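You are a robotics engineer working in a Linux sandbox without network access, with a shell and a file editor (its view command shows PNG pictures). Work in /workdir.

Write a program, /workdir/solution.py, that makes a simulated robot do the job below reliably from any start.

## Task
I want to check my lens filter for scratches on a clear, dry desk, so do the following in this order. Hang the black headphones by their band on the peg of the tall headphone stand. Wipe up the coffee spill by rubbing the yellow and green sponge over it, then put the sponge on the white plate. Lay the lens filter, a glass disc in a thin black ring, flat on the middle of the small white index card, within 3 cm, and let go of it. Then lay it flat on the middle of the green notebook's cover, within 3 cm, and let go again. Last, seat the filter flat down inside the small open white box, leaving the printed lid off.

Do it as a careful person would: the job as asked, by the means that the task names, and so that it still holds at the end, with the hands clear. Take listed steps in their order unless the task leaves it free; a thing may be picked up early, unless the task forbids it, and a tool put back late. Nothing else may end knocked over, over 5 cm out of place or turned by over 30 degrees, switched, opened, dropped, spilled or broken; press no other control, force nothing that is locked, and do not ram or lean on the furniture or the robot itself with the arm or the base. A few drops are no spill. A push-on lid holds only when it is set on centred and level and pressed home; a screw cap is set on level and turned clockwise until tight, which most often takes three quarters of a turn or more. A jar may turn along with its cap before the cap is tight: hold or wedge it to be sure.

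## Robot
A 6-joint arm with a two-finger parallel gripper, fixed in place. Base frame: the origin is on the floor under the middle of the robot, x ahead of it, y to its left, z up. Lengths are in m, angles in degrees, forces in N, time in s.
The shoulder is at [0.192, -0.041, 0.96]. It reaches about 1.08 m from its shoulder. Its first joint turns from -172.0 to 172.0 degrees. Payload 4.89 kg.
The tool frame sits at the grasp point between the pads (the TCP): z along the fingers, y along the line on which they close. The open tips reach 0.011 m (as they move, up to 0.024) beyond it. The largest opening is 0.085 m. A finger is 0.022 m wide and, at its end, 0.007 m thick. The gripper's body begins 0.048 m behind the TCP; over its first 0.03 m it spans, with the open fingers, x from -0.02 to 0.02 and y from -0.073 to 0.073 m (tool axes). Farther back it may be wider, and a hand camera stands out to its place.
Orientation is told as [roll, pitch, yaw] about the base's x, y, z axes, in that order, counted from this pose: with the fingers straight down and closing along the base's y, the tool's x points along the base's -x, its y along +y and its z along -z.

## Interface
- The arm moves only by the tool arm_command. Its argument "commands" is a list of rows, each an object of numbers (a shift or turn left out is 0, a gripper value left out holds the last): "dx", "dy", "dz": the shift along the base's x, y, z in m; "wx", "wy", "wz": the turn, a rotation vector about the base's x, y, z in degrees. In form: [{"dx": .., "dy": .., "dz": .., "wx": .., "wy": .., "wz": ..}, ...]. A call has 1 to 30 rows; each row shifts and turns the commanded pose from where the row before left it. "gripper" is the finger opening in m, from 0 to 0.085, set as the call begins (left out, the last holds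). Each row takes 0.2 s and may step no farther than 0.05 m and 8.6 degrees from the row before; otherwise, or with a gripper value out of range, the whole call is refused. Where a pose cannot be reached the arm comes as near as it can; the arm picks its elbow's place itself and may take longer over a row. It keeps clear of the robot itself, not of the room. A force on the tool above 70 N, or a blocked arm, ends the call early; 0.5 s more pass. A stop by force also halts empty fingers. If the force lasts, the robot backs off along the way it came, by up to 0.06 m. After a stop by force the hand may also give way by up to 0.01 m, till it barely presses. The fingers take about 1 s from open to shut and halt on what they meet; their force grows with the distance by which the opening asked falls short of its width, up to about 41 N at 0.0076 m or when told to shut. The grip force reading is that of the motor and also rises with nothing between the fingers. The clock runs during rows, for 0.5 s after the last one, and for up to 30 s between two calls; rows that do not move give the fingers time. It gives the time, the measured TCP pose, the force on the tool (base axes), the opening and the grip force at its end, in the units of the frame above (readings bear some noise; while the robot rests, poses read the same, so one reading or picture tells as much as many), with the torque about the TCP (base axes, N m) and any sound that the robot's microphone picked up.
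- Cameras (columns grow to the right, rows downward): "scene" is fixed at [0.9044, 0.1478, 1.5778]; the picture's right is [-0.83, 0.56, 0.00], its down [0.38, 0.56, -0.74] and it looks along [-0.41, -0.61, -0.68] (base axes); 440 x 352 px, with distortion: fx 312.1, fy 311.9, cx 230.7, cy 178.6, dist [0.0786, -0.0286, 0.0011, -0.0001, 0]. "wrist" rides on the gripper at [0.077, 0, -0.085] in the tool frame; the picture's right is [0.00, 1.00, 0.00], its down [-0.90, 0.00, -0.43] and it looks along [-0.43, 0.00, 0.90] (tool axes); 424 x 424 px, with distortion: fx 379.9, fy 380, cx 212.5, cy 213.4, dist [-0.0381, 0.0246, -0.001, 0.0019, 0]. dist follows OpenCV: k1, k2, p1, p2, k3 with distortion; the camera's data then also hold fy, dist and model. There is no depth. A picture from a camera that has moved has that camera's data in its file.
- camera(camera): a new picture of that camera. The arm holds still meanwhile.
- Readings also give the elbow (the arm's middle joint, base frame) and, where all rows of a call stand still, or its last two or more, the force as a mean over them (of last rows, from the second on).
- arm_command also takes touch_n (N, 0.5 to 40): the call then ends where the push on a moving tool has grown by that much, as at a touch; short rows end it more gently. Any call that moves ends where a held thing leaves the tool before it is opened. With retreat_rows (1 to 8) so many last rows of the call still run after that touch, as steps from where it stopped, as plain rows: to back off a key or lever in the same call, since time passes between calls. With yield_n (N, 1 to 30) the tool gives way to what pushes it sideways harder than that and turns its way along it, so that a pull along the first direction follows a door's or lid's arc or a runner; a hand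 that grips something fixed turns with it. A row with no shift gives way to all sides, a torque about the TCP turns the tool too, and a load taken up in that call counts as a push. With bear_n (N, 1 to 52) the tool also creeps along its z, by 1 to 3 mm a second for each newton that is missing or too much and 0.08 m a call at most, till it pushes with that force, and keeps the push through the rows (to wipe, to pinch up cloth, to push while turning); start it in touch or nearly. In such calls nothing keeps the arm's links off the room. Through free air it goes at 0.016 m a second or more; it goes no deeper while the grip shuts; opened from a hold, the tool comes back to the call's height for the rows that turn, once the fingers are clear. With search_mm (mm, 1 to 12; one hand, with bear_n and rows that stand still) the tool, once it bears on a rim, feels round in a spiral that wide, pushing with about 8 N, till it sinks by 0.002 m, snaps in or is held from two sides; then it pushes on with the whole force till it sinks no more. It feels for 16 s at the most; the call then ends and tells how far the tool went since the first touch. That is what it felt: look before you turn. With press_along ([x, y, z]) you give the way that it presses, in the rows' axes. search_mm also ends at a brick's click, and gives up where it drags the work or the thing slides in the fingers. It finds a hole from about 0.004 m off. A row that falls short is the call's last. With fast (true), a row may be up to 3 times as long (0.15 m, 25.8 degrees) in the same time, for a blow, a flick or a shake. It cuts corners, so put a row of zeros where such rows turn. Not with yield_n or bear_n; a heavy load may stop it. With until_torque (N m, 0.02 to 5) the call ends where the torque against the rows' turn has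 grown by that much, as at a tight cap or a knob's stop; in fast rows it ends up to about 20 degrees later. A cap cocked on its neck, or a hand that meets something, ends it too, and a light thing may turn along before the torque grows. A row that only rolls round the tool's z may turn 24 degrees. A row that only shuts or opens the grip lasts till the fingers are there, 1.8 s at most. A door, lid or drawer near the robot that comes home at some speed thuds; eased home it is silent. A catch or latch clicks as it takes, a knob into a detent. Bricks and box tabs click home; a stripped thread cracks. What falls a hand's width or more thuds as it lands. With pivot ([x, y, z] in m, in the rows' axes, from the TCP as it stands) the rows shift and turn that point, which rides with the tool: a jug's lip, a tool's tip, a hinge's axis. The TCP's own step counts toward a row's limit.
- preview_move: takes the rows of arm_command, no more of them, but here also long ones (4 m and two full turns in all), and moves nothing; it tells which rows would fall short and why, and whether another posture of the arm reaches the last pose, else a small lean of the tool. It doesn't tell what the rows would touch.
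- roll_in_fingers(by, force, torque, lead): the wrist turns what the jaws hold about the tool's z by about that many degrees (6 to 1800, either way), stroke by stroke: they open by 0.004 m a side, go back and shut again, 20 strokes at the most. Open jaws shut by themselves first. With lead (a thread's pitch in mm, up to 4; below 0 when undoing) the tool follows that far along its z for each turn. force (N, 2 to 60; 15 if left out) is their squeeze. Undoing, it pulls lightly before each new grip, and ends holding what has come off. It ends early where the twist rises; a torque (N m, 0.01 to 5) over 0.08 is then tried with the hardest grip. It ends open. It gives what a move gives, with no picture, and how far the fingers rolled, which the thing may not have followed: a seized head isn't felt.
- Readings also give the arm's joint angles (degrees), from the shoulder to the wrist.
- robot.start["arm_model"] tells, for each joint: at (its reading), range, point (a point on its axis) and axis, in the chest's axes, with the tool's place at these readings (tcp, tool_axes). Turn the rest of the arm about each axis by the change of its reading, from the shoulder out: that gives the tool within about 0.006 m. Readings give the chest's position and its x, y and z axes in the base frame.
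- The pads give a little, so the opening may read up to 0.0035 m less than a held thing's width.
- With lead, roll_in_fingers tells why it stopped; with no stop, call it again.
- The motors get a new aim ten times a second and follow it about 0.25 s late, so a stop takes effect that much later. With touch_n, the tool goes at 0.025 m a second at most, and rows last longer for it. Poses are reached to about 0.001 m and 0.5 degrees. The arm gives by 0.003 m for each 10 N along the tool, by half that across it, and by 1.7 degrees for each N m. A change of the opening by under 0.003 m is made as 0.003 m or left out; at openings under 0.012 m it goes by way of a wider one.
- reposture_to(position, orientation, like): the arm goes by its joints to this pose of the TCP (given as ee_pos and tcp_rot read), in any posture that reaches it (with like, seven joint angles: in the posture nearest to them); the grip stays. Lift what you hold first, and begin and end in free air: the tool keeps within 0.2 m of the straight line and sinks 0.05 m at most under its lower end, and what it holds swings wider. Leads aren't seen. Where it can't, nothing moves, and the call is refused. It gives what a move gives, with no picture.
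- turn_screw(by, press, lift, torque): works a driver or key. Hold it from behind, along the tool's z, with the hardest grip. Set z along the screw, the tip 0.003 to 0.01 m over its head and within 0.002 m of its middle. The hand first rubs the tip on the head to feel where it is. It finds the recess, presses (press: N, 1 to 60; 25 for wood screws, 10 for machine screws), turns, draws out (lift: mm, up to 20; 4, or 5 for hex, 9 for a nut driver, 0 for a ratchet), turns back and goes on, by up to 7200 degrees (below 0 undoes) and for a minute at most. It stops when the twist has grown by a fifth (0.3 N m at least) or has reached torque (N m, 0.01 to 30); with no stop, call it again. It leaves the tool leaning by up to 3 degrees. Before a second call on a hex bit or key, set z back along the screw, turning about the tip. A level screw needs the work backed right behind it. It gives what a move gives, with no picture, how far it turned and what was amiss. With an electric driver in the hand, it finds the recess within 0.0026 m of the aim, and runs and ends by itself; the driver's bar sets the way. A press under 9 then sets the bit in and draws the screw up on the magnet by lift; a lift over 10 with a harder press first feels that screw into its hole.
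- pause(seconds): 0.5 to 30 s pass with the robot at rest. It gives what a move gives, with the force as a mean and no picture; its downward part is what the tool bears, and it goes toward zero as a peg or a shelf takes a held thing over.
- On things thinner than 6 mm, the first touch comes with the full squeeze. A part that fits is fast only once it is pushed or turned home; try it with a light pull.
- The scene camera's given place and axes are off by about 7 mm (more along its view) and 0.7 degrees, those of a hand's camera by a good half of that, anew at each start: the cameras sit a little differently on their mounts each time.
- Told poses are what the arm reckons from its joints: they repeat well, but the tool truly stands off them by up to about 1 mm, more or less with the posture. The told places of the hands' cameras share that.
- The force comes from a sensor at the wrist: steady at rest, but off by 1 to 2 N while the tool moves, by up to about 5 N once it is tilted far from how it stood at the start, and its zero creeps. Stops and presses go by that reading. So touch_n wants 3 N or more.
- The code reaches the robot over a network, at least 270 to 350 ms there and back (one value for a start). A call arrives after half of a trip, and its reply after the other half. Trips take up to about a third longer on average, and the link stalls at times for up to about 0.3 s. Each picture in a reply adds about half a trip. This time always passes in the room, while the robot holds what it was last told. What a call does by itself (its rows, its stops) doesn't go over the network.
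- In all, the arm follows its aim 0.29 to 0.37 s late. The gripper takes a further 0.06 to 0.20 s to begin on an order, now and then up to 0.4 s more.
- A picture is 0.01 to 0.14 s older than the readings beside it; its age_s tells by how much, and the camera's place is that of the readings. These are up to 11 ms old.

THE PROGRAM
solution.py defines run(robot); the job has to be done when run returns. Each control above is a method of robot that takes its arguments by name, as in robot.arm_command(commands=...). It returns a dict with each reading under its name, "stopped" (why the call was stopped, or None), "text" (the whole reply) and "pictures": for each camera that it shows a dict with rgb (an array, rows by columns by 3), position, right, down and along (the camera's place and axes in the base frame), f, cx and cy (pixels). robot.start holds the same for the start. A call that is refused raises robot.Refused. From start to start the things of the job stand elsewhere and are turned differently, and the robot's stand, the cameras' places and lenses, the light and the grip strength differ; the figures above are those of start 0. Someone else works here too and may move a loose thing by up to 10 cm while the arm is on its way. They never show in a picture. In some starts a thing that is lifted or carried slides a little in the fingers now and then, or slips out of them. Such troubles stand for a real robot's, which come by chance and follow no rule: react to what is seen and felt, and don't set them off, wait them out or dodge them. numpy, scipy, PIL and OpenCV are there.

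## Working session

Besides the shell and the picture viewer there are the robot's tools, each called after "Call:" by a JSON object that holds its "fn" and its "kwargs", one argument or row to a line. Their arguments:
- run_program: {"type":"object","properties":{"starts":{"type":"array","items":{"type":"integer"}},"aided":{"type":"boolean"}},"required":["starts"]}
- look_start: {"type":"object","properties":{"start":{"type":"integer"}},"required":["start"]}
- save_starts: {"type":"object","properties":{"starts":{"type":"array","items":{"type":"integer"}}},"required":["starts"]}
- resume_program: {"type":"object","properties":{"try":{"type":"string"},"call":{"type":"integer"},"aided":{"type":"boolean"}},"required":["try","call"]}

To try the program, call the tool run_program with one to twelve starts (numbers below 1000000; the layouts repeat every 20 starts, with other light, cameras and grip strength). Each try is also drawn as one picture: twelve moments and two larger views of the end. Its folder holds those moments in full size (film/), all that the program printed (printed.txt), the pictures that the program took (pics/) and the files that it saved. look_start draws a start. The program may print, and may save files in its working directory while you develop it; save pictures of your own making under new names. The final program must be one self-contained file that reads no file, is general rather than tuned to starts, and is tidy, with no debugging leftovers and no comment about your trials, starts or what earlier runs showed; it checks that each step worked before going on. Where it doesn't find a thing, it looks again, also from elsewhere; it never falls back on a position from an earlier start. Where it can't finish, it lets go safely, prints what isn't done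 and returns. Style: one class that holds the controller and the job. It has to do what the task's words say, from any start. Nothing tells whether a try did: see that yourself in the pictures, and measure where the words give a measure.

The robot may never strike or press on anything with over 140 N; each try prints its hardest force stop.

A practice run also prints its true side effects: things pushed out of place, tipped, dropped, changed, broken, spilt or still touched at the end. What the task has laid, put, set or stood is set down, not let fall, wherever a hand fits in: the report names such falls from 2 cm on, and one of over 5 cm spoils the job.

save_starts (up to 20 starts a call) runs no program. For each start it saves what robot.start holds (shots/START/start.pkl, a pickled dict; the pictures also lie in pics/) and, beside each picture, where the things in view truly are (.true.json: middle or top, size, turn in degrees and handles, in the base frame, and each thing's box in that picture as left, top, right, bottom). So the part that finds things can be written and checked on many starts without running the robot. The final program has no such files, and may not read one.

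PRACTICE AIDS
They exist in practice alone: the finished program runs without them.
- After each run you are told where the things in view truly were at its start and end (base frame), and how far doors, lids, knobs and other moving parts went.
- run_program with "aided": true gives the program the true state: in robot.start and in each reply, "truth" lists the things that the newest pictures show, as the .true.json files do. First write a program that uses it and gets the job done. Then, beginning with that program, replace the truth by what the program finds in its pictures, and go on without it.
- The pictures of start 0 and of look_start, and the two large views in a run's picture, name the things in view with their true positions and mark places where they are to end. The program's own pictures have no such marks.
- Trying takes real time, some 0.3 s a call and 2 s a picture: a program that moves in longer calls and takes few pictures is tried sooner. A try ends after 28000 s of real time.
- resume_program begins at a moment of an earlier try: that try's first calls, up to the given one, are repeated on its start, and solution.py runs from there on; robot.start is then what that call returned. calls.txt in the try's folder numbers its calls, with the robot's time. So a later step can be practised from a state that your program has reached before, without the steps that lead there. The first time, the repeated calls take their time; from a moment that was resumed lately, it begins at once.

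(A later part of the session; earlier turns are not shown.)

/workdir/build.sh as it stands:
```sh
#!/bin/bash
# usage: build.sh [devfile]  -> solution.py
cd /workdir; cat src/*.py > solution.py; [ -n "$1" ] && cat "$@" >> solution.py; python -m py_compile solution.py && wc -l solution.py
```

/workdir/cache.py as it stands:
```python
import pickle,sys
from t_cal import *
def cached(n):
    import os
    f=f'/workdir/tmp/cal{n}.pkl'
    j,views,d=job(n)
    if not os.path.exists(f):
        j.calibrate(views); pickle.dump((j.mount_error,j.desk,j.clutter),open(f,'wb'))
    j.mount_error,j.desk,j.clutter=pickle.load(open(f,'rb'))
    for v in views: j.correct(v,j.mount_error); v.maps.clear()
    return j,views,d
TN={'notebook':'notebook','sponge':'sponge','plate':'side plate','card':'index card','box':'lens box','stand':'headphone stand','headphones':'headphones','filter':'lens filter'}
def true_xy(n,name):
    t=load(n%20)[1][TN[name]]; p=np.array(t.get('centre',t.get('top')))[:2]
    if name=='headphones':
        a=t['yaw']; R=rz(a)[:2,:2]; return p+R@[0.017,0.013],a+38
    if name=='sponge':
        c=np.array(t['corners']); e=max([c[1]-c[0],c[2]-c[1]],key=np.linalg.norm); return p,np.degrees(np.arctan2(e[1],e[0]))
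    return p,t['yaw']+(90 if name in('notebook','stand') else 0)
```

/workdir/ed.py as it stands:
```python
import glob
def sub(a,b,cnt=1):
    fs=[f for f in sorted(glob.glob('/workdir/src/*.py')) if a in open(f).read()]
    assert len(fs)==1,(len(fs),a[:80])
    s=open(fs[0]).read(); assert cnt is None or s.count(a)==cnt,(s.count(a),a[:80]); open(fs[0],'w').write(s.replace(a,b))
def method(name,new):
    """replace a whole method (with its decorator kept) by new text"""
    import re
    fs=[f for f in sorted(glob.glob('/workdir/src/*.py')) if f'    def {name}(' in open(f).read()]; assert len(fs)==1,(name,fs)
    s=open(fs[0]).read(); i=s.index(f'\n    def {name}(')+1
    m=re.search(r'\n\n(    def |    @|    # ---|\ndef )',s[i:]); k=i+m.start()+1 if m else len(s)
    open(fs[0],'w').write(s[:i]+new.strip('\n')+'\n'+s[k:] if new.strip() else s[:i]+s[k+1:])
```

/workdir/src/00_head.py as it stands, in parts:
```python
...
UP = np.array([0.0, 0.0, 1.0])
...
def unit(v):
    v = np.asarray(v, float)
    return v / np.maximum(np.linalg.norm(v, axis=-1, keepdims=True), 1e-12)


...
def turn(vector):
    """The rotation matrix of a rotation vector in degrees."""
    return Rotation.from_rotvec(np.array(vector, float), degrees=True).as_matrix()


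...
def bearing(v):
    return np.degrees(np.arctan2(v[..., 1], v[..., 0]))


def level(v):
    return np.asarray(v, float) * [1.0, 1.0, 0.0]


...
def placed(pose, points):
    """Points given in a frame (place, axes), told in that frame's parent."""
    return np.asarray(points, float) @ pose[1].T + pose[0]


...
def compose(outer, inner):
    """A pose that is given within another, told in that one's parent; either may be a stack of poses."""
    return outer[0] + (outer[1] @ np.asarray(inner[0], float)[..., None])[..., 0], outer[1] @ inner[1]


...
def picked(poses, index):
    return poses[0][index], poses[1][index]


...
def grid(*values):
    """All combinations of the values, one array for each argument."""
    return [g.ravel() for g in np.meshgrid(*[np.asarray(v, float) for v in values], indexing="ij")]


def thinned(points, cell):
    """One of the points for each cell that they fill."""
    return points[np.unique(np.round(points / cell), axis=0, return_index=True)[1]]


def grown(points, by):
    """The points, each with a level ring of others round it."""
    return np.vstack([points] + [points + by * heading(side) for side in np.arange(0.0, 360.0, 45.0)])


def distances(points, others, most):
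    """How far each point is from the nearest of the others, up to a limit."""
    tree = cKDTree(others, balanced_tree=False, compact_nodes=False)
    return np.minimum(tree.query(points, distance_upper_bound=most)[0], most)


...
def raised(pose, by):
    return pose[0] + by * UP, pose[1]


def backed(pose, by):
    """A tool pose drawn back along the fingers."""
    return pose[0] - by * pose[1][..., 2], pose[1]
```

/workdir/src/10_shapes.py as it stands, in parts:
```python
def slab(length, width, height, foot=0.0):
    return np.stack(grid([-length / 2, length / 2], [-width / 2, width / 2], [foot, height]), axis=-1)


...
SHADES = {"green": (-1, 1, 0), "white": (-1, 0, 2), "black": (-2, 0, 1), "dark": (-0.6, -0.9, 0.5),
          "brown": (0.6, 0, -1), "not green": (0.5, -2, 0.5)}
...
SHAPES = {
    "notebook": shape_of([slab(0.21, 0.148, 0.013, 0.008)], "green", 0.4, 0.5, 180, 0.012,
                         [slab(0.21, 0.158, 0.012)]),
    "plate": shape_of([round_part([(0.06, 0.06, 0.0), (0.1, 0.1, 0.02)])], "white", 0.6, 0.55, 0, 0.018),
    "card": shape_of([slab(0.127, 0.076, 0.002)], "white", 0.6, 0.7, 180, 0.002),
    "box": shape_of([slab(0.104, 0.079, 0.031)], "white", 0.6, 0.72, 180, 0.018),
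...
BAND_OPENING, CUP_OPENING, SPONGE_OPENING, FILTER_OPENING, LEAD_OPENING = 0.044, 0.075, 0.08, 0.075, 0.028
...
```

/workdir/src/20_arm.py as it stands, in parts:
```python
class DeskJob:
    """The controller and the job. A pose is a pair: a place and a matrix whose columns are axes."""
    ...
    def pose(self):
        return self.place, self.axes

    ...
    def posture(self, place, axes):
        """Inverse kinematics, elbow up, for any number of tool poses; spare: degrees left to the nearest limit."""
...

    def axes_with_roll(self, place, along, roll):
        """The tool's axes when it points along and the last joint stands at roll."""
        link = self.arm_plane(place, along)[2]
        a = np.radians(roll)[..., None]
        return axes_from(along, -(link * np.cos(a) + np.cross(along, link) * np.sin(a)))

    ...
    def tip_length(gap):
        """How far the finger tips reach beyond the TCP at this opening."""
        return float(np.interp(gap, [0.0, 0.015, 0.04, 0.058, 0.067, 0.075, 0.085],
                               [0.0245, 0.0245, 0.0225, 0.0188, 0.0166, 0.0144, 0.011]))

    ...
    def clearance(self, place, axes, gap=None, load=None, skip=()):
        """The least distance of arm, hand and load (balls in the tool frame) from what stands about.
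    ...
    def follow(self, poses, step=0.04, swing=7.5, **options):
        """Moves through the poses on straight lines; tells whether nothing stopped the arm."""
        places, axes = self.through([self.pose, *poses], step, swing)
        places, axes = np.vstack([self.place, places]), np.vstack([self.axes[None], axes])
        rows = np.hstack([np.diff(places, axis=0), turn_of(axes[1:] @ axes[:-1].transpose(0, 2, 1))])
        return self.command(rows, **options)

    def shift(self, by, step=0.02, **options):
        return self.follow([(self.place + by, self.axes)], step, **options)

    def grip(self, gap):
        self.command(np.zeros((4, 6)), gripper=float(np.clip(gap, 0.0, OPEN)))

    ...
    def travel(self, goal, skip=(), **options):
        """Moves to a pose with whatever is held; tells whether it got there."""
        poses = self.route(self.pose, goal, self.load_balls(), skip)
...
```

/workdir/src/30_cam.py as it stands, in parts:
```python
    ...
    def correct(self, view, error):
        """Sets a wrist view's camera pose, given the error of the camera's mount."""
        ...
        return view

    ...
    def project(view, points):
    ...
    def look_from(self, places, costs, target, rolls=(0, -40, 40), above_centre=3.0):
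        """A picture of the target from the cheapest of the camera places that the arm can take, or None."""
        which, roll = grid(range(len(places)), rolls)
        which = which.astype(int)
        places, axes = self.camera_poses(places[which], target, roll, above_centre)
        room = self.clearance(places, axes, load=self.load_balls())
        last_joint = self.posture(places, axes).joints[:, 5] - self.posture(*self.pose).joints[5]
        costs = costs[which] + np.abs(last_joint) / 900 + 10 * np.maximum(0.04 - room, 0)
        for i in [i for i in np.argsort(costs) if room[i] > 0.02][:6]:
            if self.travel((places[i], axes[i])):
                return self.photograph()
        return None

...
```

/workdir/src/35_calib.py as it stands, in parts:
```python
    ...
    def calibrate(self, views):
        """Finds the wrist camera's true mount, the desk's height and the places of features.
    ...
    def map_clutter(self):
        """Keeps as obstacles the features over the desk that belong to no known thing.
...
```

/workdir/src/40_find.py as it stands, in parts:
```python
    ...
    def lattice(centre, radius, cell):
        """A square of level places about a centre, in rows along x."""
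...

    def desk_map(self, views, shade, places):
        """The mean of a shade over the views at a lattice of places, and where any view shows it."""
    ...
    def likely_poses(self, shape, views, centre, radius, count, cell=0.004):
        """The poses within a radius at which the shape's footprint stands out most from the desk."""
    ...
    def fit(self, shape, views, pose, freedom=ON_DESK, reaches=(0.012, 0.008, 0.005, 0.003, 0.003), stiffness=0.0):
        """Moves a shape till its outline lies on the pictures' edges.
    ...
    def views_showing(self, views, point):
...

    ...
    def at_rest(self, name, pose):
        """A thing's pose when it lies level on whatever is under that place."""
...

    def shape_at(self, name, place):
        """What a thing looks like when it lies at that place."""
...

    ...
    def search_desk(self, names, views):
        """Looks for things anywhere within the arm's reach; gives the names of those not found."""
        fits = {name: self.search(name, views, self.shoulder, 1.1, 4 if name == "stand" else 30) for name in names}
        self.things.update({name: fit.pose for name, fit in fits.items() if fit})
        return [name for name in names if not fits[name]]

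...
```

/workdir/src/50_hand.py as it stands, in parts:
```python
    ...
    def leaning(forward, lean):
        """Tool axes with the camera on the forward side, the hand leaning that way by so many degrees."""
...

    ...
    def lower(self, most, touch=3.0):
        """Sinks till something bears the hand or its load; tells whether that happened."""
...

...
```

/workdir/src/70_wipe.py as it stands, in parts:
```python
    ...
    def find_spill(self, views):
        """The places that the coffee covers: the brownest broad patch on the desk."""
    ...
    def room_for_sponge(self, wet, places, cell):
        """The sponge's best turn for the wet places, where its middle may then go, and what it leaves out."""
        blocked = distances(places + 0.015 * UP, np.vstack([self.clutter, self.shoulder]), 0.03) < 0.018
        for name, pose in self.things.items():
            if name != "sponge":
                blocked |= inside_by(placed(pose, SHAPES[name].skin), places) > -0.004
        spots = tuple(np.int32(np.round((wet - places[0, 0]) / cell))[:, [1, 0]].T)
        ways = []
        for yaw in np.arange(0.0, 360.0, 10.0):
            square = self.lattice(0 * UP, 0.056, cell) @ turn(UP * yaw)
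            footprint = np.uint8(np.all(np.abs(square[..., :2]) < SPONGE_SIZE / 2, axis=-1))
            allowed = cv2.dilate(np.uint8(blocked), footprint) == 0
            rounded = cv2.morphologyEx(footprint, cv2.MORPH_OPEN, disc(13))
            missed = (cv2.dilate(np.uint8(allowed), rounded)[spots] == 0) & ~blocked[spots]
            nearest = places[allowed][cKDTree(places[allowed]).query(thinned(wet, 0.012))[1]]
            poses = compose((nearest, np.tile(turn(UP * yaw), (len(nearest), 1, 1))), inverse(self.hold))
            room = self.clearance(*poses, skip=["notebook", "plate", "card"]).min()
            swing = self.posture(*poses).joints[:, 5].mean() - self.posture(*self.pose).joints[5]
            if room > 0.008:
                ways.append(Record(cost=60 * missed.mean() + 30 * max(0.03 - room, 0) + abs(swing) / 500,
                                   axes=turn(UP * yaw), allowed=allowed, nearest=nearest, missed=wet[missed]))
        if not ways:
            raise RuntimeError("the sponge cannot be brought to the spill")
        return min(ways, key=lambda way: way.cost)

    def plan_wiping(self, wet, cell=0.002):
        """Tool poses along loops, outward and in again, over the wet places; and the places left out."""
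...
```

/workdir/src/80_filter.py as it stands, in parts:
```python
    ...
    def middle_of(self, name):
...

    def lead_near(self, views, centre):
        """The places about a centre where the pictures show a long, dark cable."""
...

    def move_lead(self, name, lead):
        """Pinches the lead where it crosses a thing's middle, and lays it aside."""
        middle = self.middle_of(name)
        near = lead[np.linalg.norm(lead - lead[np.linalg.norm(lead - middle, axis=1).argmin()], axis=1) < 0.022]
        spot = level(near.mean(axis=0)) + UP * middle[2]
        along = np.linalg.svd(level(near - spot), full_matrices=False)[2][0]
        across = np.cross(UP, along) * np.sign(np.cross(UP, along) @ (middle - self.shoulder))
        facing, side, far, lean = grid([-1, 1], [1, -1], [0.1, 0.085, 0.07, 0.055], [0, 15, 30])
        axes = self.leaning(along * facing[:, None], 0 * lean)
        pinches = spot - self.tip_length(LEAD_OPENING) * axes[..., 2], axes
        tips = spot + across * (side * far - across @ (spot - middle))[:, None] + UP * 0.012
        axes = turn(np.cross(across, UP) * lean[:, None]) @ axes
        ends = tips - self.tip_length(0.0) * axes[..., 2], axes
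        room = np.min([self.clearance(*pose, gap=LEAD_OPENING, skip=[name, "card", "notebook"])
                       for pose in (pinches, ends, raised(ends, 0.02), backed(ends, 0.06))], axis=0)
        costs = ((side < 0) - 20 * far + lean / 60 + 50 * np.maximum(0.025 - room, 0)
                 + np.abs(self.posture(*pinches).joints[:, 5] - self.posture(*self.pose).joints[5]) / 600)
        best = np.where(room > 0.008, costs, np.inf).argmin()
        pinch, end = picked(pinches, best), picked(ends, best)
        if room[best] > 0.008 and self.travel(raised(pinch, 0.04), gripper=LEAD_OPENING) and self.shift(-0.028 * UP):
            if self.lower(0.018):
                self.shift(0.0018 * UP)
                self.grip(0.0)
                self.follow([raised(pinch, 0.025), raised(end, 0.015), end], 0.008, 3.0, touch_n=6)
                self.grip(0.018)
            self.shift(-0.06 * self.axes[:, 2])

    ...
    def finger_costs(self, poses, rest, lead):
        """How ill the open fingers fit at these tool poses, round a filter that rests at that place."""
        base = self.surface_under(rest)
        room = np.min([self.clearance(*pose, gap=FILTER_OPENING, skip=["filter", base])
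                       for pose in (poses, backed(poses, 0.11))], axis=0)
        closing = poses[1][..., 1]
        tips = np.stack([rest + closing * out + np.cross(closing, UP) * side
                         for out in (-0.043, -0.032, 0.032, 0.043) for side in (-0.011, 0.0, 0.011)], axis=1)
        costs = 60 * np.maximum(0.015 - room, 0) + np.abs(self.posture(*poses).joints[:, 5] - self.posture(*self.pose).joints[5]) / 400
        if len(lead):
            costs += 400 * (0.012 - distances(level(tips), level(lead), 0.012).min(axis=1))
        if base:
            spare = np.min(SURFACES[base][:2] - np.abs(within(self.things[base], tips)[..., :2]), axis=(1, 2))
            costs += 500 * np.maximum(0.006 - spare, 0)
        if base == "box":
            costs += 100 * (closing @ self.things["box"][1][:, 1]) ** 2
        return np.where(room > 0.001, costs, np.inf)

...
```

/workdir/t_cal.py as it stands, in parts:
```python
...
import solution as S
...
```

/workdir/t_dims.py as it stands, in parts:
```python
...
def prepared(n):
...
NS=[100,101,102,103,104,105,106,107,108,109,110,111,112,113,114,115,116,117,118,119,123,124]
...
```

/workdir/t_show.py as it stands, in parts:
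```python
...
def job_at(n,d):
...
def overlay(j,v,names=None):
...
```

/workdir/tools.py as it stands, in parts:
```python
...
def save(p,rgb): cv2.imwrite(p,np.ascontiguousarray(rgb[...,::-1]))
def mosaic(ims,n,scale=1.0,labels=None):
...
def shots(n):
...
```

```bash
cd /workdir; python - <<'E'
from ed import *
sub("(0.1, 0.1, 0.02)])], \"white\", 0.6, 0.55,","(0.1013, 0.1013, 0.02)])], \"white\", 0.6, 0.6,")
E
./build.sh; cat > t_tf.py <<'E'
import sys
from t_dims import *
# true vs best false support for every thing over the whole desk
for n in map(int,sys.argv[1:]):
    j,V=prepared(n); out=[]
    for k in S.SHAPES:
        p,yaw=true_xy(n,k); fits=[]; old=S.DeskJob.merit
        cands=j.likely_poses(S.SHAPES[k],V,S.level(j.shoulder)+S.UP*j.desk,1.1,4 if k=='stand' else 20); T=[];F=[];rank=None
        for i,(place,axes) in enumerate(cands):
            place,axes=j.at_rest(k,(place,axes)); sh=j.shape_at(k,place); show=j.views_showing(V,place)
            if k=='stand': axes=rz(S.bearing(place-j.shoulder))
            f=j.fit(sh,show,(place,axes)); s=f.support*min(f.seen/.5,1); e=np.linalg.norm(f.pose[0][:2]-p)
            if e<.012: T.append(s); rank=i if rank is None else rank
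            else: F.append(s)
        out.append(f"{k[:4]} {max(T,default=0):.2f}/{max(F,default=0):.2f}#{rank}")
    print(n,' '.join(out),flush=True)
E
export OMP_NUM_THREADS=1 OPENBLAS_NUM_THREADS=1; python t_tf.py 100 101 102 103 104 105 106 107 108 109 110 > tmp/o1 2>&1 & python t_tf.py 111 112 113 114 115 116 117 118 119 123 124 > tmp/o2 2>&1; wait; cat tmp/o1 tmp/o2
```

```text
1534 solution.py
100 note 0.81/0.40#0 plat 0.98/0.22#0 card 0.99/0.57#0 box 0.98/0.49#0 spon 0.90/0.43#0 stan 0.94/0.29#0 head 0.67/0.25#0 filt 0.98/0.55#1
101 note 0.77/0.38#0 plat 1.00/0.26#0 card 0.77/0.62#0 box 0.82/0.50#0 spon 0.85/0.43#0 stan 0.89/0.21#0 head 0.65/0.22#0 filt 0.87/0.53#10
102 note 0.80/0.38#0 plat 1.00/0.40#0 card 1.00/0.46#0 box 1.00/0.59#0 spon 0.94/0.72#0 stan 0.86/0.42#0 head 0.64/0.36#1 filt 1.00/0.58#3
103 note 0.80/0.45#0 plat 1.00/0.27#0 card 1.00/0.82#0 box 1.00/0.62#0 spon 0.97/0.45#0 stan 0.91/0.36#0 head 0.64/0.30#0 filt 1.00/0.50#1
104 note 0.71/0.41#0 plat 1.00/0.23#0 card 0.97/0.47#0 box 1.00/0.31#2 spon 0.83/0.65#0 stan 0.82/0.31#0 head 0.56/0.26#0 filt 0.86/0.58#10
105 note 0.78/0.37#0 plat 0.99/0.24#0 card 1.00/0.54#0 box 1.00/0.67#0 spon 0.82/0.41#0 stan 0.91/0.18#0 head 0.65/0.21#0 filt 1.00/0.43#1
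106 note 0.82/0.42#0 plat 1.00/0.28#0 card 1.00/0.49#0 box 1.00/0.79#1 spon 0.91/0.56#0 stan 0.89/0.18#0 head 0.60/0.28#0 filt 0.98/0.50#1
107 note 0.78/0.39#0 plat 1.00/0.26#0 card 1.00/0.48#0 box 1.00/0.68#1 spon 0.94/0.68#0 stan 0.89/0.30#0 head 0.63/0.29#1 filt 1.00/0.65#3
108 note 0.82/0.40#0 plat 1.00/0.33#0 card 1.00/0.47#0 box 1.00/0.57#0 spon 0.86/0.53#0 stan 0.91/0.29#0 head 0.61/0.27#0 filt 1.00/0.40#5
109 note 0.78/0.37#0 plat 1.00/0.25#0 card 1.00/0.54#0 box 1.00/0.48#0 spon 0.83/0.52#0 stan 0.87/0.28#1 head 0.58/0.19#0 filt 0.96/0.45#6
110 note 0.78/0.41#0 plat 1.00/0.18#0 card 1.00/0.57#1 box 1.00/0.42#5 spon 0.91/0.62#1 stan 0.85/0.32#0 head 0.62/0.29#0 filt 0.97/0.43#9
111 note 0.81/0.44#0 plat 1.00/0.27#0 card 1.00/0.60#0 box 1.00/0.59#1 spon 0.97/0.53#0 stan 0.90/0.41#0 head 0.65/0.24#0 filt 1.00/0.60#6
112 note 0.82/0.38#0 plat 1.00/0.27#0 card 1.00/0.53#0 box 1.00/0.54#0 spon 0.96/0.43#0 stan 0.91/0.21#0 head 0.69/0.27#0 filt 0.96/0.55#1
113 note 0.83/0.42#0 plat 1.00/0.25#0 card 1.00/0.56#0 box 1.00/0.61#0 spon 0.88/0.49#0 stan 0.92/0.23#0 head 0.60/0.27#0 filt 0.98/0.46#3
114 note 0.75/0.36#0 plat 1.00/0.36#0 card 1.00/0.48#0 box 1.00/0.47#2 spon 0.88/0.61#0 stan 0.87/0.26#0 head 0.63/0.27#1 filt 0.98/0.51#1
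115 note 0.78/0.43#0 plat 1.00/0.24#0 card 1.00/0.53#0 box 1.00/0.36#0 spon 0.81/0.43#0 stan 0.84/0.28#0 head 0.63/0.21#1 filt 0.98/0.54#9
116 note 0.71/0.33#0 plat 1.00/0.27#0 card 1.00/0.49#0 box 1.00/0.38#4 spon 0.83/0.71#0 stan 0.84/0.31#0 head 0.61/0.33#0 filt 0.86/0.40#19
117 note 0.82/0.37#0 plat 1.00/0.26#0 card 1.00/0.59#0 box 1.00/0.60#1 spon 0.92/0.45#0 stan 0.91/0.28#0 head 0.60/0.23#1 filt 0.99/0.44#1
118 note 0.77/0.38#0 plat 1.00/0.24#0 card 0.93/0.66#0 box 0.95/0.56#1 spon 0.88/0.41#0 stan 0.90/0.30#0 head 0.67/0.32#0 filt 0.97/0.50#1
119 note 0.88/0.43#0 plat 1.00/0.39#0 card 1.00/0.67#0 box 0.99/0.54#1 spon 0.83/0.47#0 stan 0.79/0.13#0 head 0.64/0.20#0 filt 0.92/0.49#3
123 note 0.79/0.40#0 plat 1.00/0.25#0 card 1.00/0.58#0 box 1.00/0.58#2 spon 0.96/0.52#0 stan 0.92/0.28#0 head 0.63/0.26#0 filt 1.00/0.45#2
124 note 0.81/0.43#0 plat 1.00/0.23#0 card 1.00/0.58#0 box 1.00/0.57#0 spon 0.91/0.52#0 stan 0.86/0.24#0 head 0.62/0.25#1 filt 0.88/0.58#7
```

```bash
cd /workdir; python - <<'E'
from ed import *
sub('4 if name == "stand" else 30) for name in names}','5 if name == "stand" else 50) for name in names}')
method('move_lead','''
    def lead_moves(self, name, lead, aside):
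        """Ways to pinch the lead, so far along it from a thing's middle, and to lay it beside that thing."""
        middle = self.middle_of(name)
        spot = lead[np.linalg.norm(lead - middle, axis=1).argmin()]
        for step in (aside, 0.0):
            near = lead[np.linalg.norm(lead - spot, axis=1) < 0.022]
            along = np.linalg.svd(level(near - near.mean(axis=0)), full_matrices=False)[2][0]
            along *= np.sign(np.cross(UP, along) @ (middle - self.shoulder))
            spot = lead[np.linalg.norm(lead - spot - step * along, axis=1).argmin()]
        spot, across = level(near.mean(axis=0)) + UP * middle[2], np.cross(UP, along)
        facing, side, far, lean, swing = grid([-1, 1], [1, -1], [0.1, 0.085, 0.07, 0.055], [0, 15, 30, 45], [0, -25, 25])
        axes = self.leaning(along * facing[:, None], 0 * lean)
        pinches = spot - self.tip_length(LEAD_OPENING) * axes[..., 2], axes
        tips = spot + across * (side * far - across @ (spot - middle))[:, None] + UP * 0.012
        axes = turn(UP * swing[:, None]) @ turn(along * lean[:, None]) @ axes
        ends = tips - self.tip_length(0.0) * axes[..., 2], axes
        room = np.min([self.clearance(*pose, gap=LEAD_OPENING, skip=[name, "card", "notebook"])
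                       for pose in (pinches, raised(pinches, 0.04), ends, raised(ends, 0.02), backed(ends, 0.06))], axis=0)
        costs = ((side < 0) - 20 * far + lean / 60 + np.abs(swing) / 60 + 16 * abs(aside) + 50 * np.maximum(0.025 - room, 0)
                 + np.abs(self.roll_to(pinches)) / 600)
        return [Record(cost=costs[i], pinch=picked(pinches, i), end=picked(ends, i)) for i in np.flatnonzero(room > 0.005)]

    def move_lead(self, name, lead):
        """Pinches the lead where it crosses a thing's middle, and lays it aside."""
        moves = [move for aside in (0.0, -0.025, 0.025) for move in self.lead_moves(name, lead, aside)]
        for move in sorted(moves, key=lambda move: move.cost)[:20]:
            if self.travel(raised(move.pinch, 0.04), gripper=LEAD_OPENING):
                if self.shift(-0.028 * UP) and self.lower(0.018):
                    self.shift(0.0018 * UP)
                    self.grip(0.0)
                    self.follow([raised(move.pinch, 0.025), raised(move.end, 0.015), move.end], 0.008, 3.0, touch_n=6)
                    self.grip(0.018)
                self.shift(-0.06 * self.axes[:, 2])
                return
''')
sub('''    def axes_with_roll(self''','''    def roll_to(self, poses):
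        """How far the last joint has to turn from here to each of the tool poses."""
        return self.posture(*poses).joints[..., 5] - self.posture(*self.pose).joints[5]

    def axes_with_roll(self''')
sub('''        last_joint = self.posture(places, axes).joints[:, 5] - self.posture(*self.pose).joints[5]
        costs = costs[which] + np.abs(last_joint) / 900''','''        costs = costs[which] + np.abs(self.roll_to((places, axes))) / 900''')
sub("swing = self.posture(*poses).joints[:, 5].mean() - self.posture(*self.pose).joints[5]","swing = self.roll_to(poses).mean()")
sub("np.abs(self.posture(*poses).joints[:, 5] - self.posture(*self.pose).joints[5]) / 400","np.abs(self.roll_to(poses)) / 400")
E
./build.sh; cat > t_lead.py <<'E'
from cache import *
from t_show import job_at
import glob
for dr in sorted(glob.glob('runs/01[3-9]_start*')):
    for d in shots(dr):
        if 'free_place_on' not in d['who']: continue
        j=job_at(dr,d)
        for name in('card','notebook'):
            m=j.middle_of(name)
            if not j.views_showing([d['view']],m): continue
            lead=j.lead_near([d['view']],m)
            if len(lead) and np.linalg.norm(S.level(lead-m),axis=1).min()<.036:
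                M=[(mv.cost,a,mv) for a in(0,-.025,.025) for mv in j.lead_moves(name,lead,a)]; M.sort(key=lambda x:x[0])
                if not M: print(dr,name,'none'); continue
                c,a,mv=M[0]; tip=lambda p:p[0]+.0245*p[1][:,2]
                print(dr[5:],name,len(M),'cost %.2f aside %.3f'%(c,a),'move %.3f'%np.linalg.norm(S.level(tip(mv.end)-tip(mv.pinch))),'outward' if np.linalg.norm(S.level(tip(mv.end)-j.shoulder))>np.linalg.norm(S.level(m-j.shoulder)) else 'inward','lean %.0f'%np.degrees(np.arccos(-mv.end[1][2,2])),'top/out %.3f'%(S.unit(S.level(m-j.shoulder))@mv.end[1][:,2]))
        if '101' in dr: break
E
python t_lead.py
```

```text
1545 solution.py
014_start1 card 102 cost -0.70 aside 0.000 move 0.087 outward lean 45 top/out 0.676
014_start7 card 349 cost -1.02 aside 0.000 move 0.094 outward lean 45 top/out 0.544
015_start100 card 286 cost -0.61 aside 0.000 move 0.075 inward lean 0 top/out 0.000
015_start103 card 106 cost -0.75 aside 0.000 move 0.077 outward lean 45 top/out 0.415
015_start105 card 405 cost -1.10 aside 0.000 move 0.083 outward lean 45 top/out 0.591
015_start106 card 330 cost -0.99 aside 0.000 move 0.084 inward lean 0 top/out 0.000
015_start107 card 320 cost -0.79 aside 0.000 move 0.104 inward lean 0 top/out 0.000
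015_start112 card 339 cost -1.22 aside 0.000 move 0.072 outward lean 45 top/out 0.605
017_start101 card 48 cost 0.28 aside 0.025 move 0.060 outward lean 30 top/out 0.425
017_start114 card 280 cost -0.80 aside 0.000 move 0.096 outward lean 45 top/out 0.480
017_start117 card 271 cost -0.67 aside 0.000 move 0.100 outward lean 45 top/out 0.526
017_start118 card 318 cost -1.14 aside 0.000 move 0.069 outward lean 45 top/out 0.498
017_start123 card 118 cost -0.85 aside 0.000 move 0.078 outward lean 45 top/out 0.363
```

```bash
cd /workdir; python - <<'E'
from ed import *
sub("[:, None] + UP * 0.012\n","[:, None] + UP * (0.011 + lean[:, None] / 1e4)\n")
sub("- 20 * far + lean / 60 + np.abs(swing) / 60","- 20 * far + (lean / 38) ** 3 + np.abs(swing) / 60")
E
./build.sh; python t_lead.py; grep -n -A14 "plan_wiping" runs/017_start124/log.txt | cut -c1-190 | head -50;  grep -B12 "plan_wiping" runs/017_start124/log.txt | cut -c1-190 | head -30; cat runs/017_start124/printed.txt | cut -c1-600
```

```text
1545 solution.py
014_start1 card 102 cost -0.35 aside 0.000 move 0.057 outward lean 30 top/out 0.478
014_start7 card 349 cost -0.95 aside 0.000 move 0.106 inward lean 0 top/out 0.000
015_start100 card 292 cost -0.61 aside 0.000 move 0.075 inward lean 0 top/out 0.000
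015_start103 card 106 cost -0.43 aside 0.000 move 0.047 outward lean 30 top/out 0.294
015_start105 card 406 cost -0.95 aside 0.000 move 0.068 outward lean 30 top/out 0.418
015_start106 card 330 cost -0.99 aside 0.000 move 0.084 inward lean 0 top/out 0.000
015_start107 card 323 cost -0.79 aside 0.000 move 0.104 inward lean 0 top/out 0.000
015_start112 card 344 cost -1.22 aside 0.000 move 0.042 outward lean 15 top/out 0.221
017_start101 card 54 cost 0.22 aside 0.025 move 0.060 outward lean 30 top/out 0.425
017_start114 card 287 cost -0.72 aside 0.000 move 0.089 inward lean 0 top/out 0.000
017_start117 card 280 cost -0.65 aside 0.000 move 0.070 inward lean 0 top/out 0.000
017_start118 card 320 cost -1.10 aside 0.000 move 0.054 outward lean 30 top/out 0.352
017_start123 card 116 cost -0.53 aside 0.000 move 0.048 outward lean 30 top/out 0.257
77:  plan_wiping 1159 missed 0
78-162.0 travel<rub<wipe_spill<work 12  p [ 0.5733 -0.1994  0.8274] F [-0.9, -0.4, 0.4] gap 0.0412 7.1 q [-39  22 114 135  80 -98]  
79-165.1 lower<rub<wipe_spill 15 {'touch_n': 3.0} p [ 0.5731 -0.1992  0.7909] F [-0.1, -0.2, 1.6] gap 0.0412 7.8 q [-39  26 116 141  80 -98] STOP stopped in row 12: the force on the tool cha
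80-166.7 rub<wipe_spill<work<run<<module> 3 {'bear_n': 6.0, 'press_along': [0.0, 0.0, -1.0]} p [ 0.5729 -0.1995  0.7895] F [0.5, 0.0, 3.2] gap 0.0416 7.8 q [-39  26 116 141  80 -98]  
81-216.4 rub<wipe_spill<work<run 211 {'bear_n': 6.0, 'press_along': [0.0, 0.0, -1.0]} p [ 0.5739 -0.1976  0.7854] F [-0.2, 3.4, 5.1] gap 0.0416 8.5 q [-39  26 116 142  80 -98]  
82-218.3 rub<wipe_spill<work 5  p [ 0.5732 -0.199   0.8237] F [0.0, -0.5, -0.1] gap 0.0412 8.0 q [-39  22 115 136  80 -98]  
83-221.3 travel<look_at<coffee_left 10  p [ 0.6222 -0.1737  1.0629] F [0.3, -0.4, -1.1] gap 0.0412 7.4 q [-28  18  77  85  95 -96]  
84-PIC 22 look_at<coffee_left<_cl2<wipe_spill
85-224.5 travel<look_at<coffee_left 8  p [ 0.6262 -0.0023  1.0152] F [0.3, -0.2, -0.9] gap 0.0412 7.0 q [ -2  19  87  94 116 -83]  
86-PIC 23 look_at<coffee_left<_cl2<wipe_spill
87-228.0 travel<look_at<coffee_left 10  p [ 0.4598 -0.0617  1.0376] F [-0.4, 0.1, -0.5] gap 0.0412 7.7 q [-22 -22 132 134  98 -90]  
88-PIC 24 look_at<coffee_left<_cl2<wipe_spill
89-232.3 travel<look_at<coffee_left 14  p [ 0.437  -0.261   1.0483] F [-0.7, 0.1, 0.2] gap 0.0412 6.8 q [-68  -9 116 100  59 -90]  
90-PIC 25 look_at<coffee_left<_cl2<wipe_spill
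91-  coffee_left 0 of 3892
139.1 take<take_sponge<wipe_spill<work 2  p [ 0.59   -0.0404  0.8539] F [0.3, -0.1, 0.3] gap 0.0808 0.0 q [-23  16 119 138  80 -75]  
143.0 take<take_sponge<wipe_spill<work 8 {'touch_n': 7} p [ 0.5969 -0.0305  0.785 ] F [-0.2, -0.7, 1.2] gap 0.0808 0.0 q [-22  25 121 148  80 -73]  
PIC 19 close_on<take<take_sponge<wipe_spill<work
  fit still_there 0.63 0.85 shift [-0.2  0.8  0. ] turn [0.  0.  0.6] sponge close_on
146.8 grip<close_on<take<take_sponge<wipe_spill 4 {'gripper': 0.04} p [ 0.5975 -0.0307  0.7875] F [0.4, -0.8, 4.2] gap 0.0424 7.3 q [-22  24 121 149  80 -73]  
148.7 take<take_sponge<wipe_spill 5  p [ 0.5972 -0.0312  0.8252] F [0.0, -0.8, -0.3] gap 0.0412 7.6 q [-22  20 120 142  80 -73]  
153.3 travel<look_at<find 17  p [ 0.8182 -0.2792  1.0634] F [-0.1, -0.1, -0.8] gap 0.0412 7.3 q [-27  52  24  72  98 -62]  
PIC 20 look_at<find<wipe_spill<work
  notice plate 0.002 [ 0.7694 -0.3179  0.7592] -2
157.6 travel<look_at<find 14  p [ 0.4795 -0.3251  1.062 ] F [0.1, -0.4, 0.2] gap 0.0412 7.7 q [-48   7  93  96  98 -64]  
PIC 21 look_at<find<wipe_spill<work
  notice notebook 0.0015 [ 0.4189 -0.3433  0.7592] 61
  plan_wiping 1159 missed 0
All steps are done.
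```

```bash
cd /workdir; cat > t_dbg2.py <<'E'
from cache import *
from t_show import job_at,overlay
n=124; D=shots(n); d=D[21]; j=job_at(n,d); V=[j.correct(x['view'],d['err']) for x in D[:13]]
for v in V: v.maps={}
j0=job_at(n,D[13]); spill=j0.find_spill(V); j.things['notebook']=D[22]['things']['notebook']
wet=S.thinned(S.grown(spill,.006),.004); poses,missed=j.plan_wiping(wet); print(len(poses))
v=d['view']; im=overlay(j,v)
for pose in poses:
    P=S.placed(S.compose(pose,j.hold),S.slab(.089,.061,0)[[0,2,6,4]]); cv2.polylines(im,[np.int32(j.project(v,P))],True,(0,255,255),1)
j2=job_at(n,D[25])
bare=lambda k:overlay(job_at(n,D[k]),D[k]['view'])
save('tmp/b.png',mosaic([bare(19),bare(20),im,bare(22),bare(23),bare(25)],3,1.1))
for k in (21,22,25,26):
    T={t['name']:t for t in D[k]['truth']}; print(k,T.get('notebook'), T.get('sponge'), S.compose(D[k]['view'].tool,D[k]['hold'])[0])
E
python t_dbg2.py
```

```text
57
21 {'name': 'notebook', 'centre': [0.418, -0.343, 0.766], 'size': [0.155, 0.21, 0.013], 'yaw': -30.0, 'tilt': 0, 'foot_top_z': [0.76, 0.773]} {'name': 'sponge', 'centre': [0.474, -0.327, 1.046], 'corners': [[0.526, -0.342, 1.044], [0.509, -0.285, 1.045], [0.423, -0.309, 1.048], [0.44, -0.369, 1.048]], 'top_z': 1.075} [ 0.46998559 -0.32668569  1.03535663]
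22 {'name': 'notebook', 'centre': [0.403, -0.363, 0.766], 'size': [0.155, 0.21, 0.013], 'yaw': -37.0, 'tilt': 0, 'foot_top_z': [0.76, 0.773]} {'name': 'sponge', 'centre': [0.618, -0.176, 1.047], 'corners': [[0.63, -0.228, 1.038], [0.661, -0.144, 1.043], [0.598, -0.128, 1.032], [0.572, -0.206, 1.051]], 'top_z': 1.076} [ 0.61334858 -0.17794133  1.03631859]
25 {'name': 'notebook', 'centre': [0.403, -0.363, 0.766], 'size': [0.155, 0.21, 0.013], 'yaw': -37.0, 'tilt': 0, 'foot_top_z': [0.76, 0.773]} {'name': 'sponge', 'centre': [0.442, -0.257, 1.033], 'corners': [[0.494, -0.27, 1.033], [0.471, -0.212, 1.039], [0.388, -0.246, 1.033], [0.41, -0.301, 1.026]], 'top_z': 1.064} [ 0.44443308 -0.25392019  1.02188914]
26 {'name': 'notebook', 'centre': [0.403, -0.363, 0.766], 'size': [0.155, 0.21, 0.013], 'yaw': -37.0, 'tilt': 0, 'foot_top_z': [0.76, 0.773]} {'name': 'sponge', 'centre': [0.792, -0.265, 1.007], 'corners': [[0.802, -0.318, 1.008], [0.837, -0.235, 1.005], [0.783, -0.212, 1.005], [0.745, -0.293, 1.008]], 'top_z': 1.035} [ 0.78931464 -0.26870602  0.99490315]
```

View /workdir/tmp/b.png

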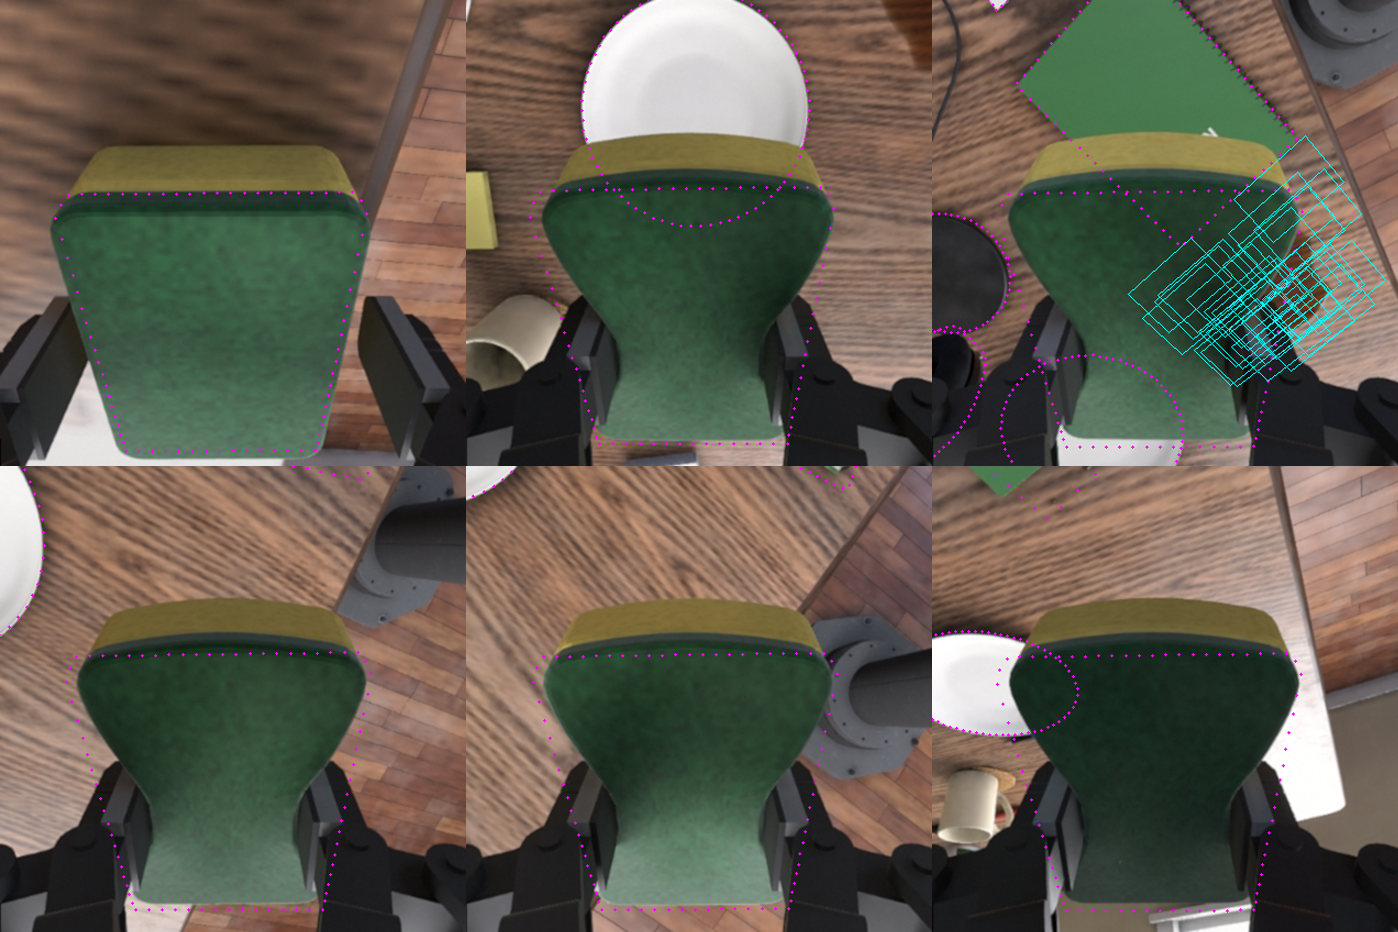

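```bash
cd /workdir; cat > t_spill2.py <<'E'
import sys
from t_dims import *
from t_show import job_at
ims=[];L=[]
for n in [int(a) for a in sys.argv[1:]] or NS:
    j,V=prepared(n); D=shots(n); K=[d for d in D if 'take_stock' in d['who'] or 'survey' in d['who']]
    if len(D)<=len(K): 
        j.search_desk(list(S.SHAPES),V); j.calibrate(V); j.map_clutter()
    else:
        j=job_at(n,D[len(K)]); V=[j.correct(x['view'],j.mount_error) for x in K]
    for v in V: v.maps={}
    spill=j.find_spill(V); c=spill.mean(0); P=j.lattice(c,.14,.00125)
    im=np.dstack([np.exp(j.desk_map(V,k,P)[0])-12 for k in 'RGB' if not S.SHADES.update(R=(1,0,0),G=(0,1,0),B=(0,0,1))]); im=np.ascontiguousarray(np.uint8(np.clip(im,0,255)))
    m=np.uint8(S.distances(P,spill,.01)<.003); cv2.drawContours(im,cv2.findContours(m,cv2.RETR_LIST,cv2.CHAIN_APPROX_NONE)[0],-1,(0,255,255),1)
    ims.append(im); L.append(n)
save('tmp/b.png',mosaic(ims,6,1.0,L))
E
python t_spill2.py
```

```text
(no output)
```

View /workdir/tmp/b.png

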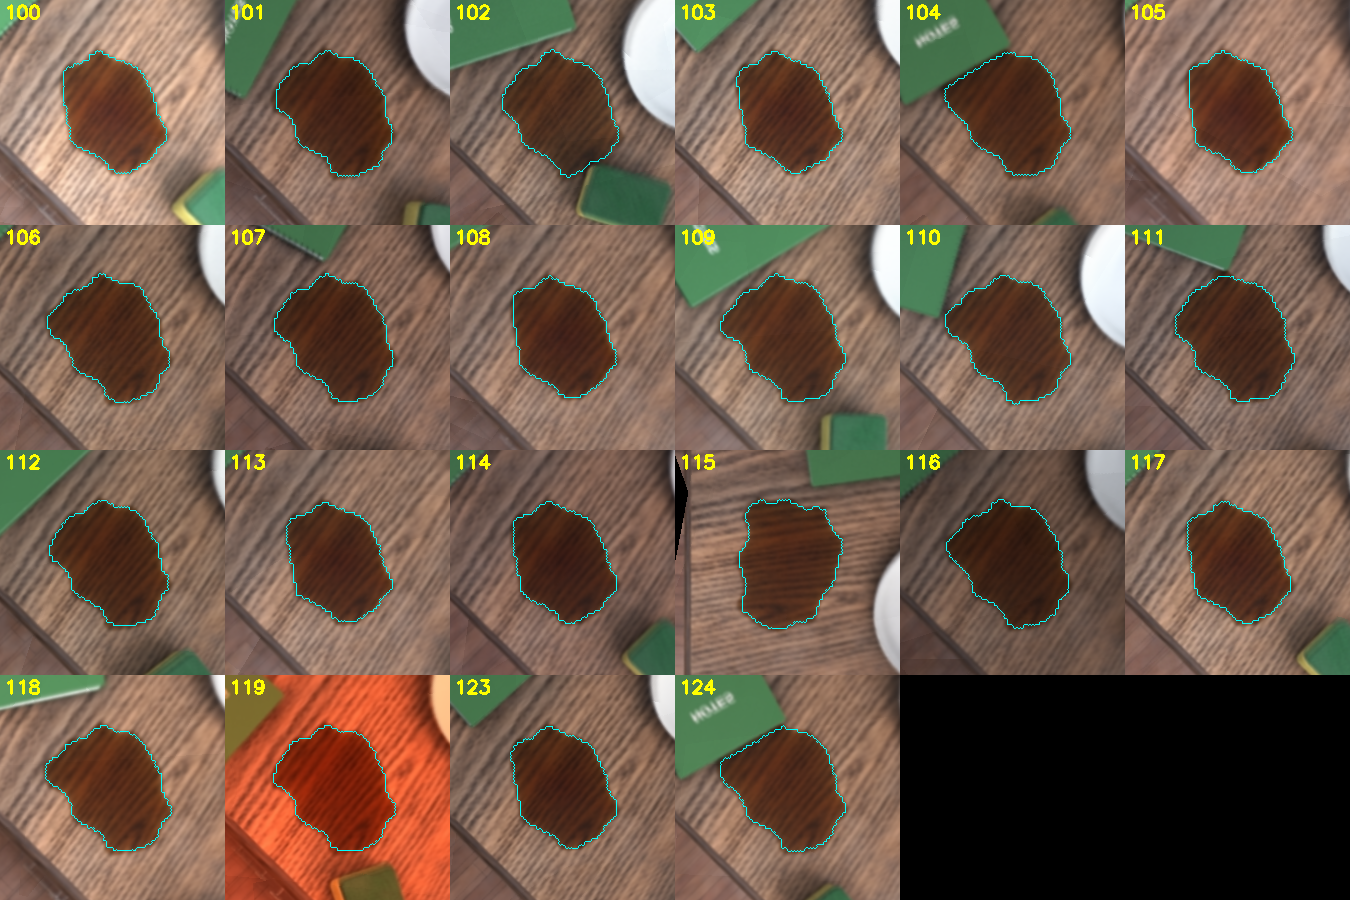

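```bash
cd /workdir; cat > t_wplan.py <<'E'
import sys
from t_dims import *
from t_show import job_at
ims=[];L=[]
for n in [int(a) for a in sys.argv[1:]]:
    D=shots(n); K=[d for d in D if 'take_stock' in d['who'] or 'survey' in d['who']]
    j=job_at(n,D[len(K)]); V=[j.correct(x['view'],j.mount_error) for x in K]
    for v in V: v.maps={}
    spill=j.find_spill(V); c=spill.mean(0); cell=.001; P=j.lattice(c,.2,cell)
    im=np.dstack([np.exp(j.desk_map(V,k,P)[0])-12 for k in 'RGB' if not S.SHADES.update(R=(1,0,0),G=(0,1,0),B=(0,0,1))]); im=np.ascontiguousarray(np.uint8(np.clip(im,0,255)))
    k=[i for i,d in enumerate(D) if 'coffee_left' in d['who']][0]; j=job_at(n,D[k-1]); j.things=dict(D[k]['things'])
    poses,missed=j.plan_wiping(S.thinned(S.grown(spill,.006),.004)); px=lambda p:np.int32(np.round((p-P[0,0])[...,:2]/cell))
    for pose in poses: cv2.polylines(im,[px(S.placed(S.compose(pose,j.hold),S.slab(.089,.061,0)[[0,2,6,4]]))],True,(0,200,255),1)
    W=np.array([S.compose(p,j.hold)[0] for p in poses]); cv2.polylines(im,[px(W)],False,(255,255,0),1)
    for p in missed: cv2.circle(im,tuple(map(int,px(p))),1,(255,0,0),-1)
    for p in j.clutter: cv2.circle(im,tuple(map(int,px(p))),2,(255,0,255),-1)
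    ims.append(im); L.append(f'{n} {np.linalg.norm(np.diff(W,axis=0),axis=1).sum():.2f}m {len(missed)}')
save('tmp/b.png',mosaic(ims,3,1.0,L))
E
python t_wplan.py 124 104 102 109 110 111
```

```text
(no output)
```

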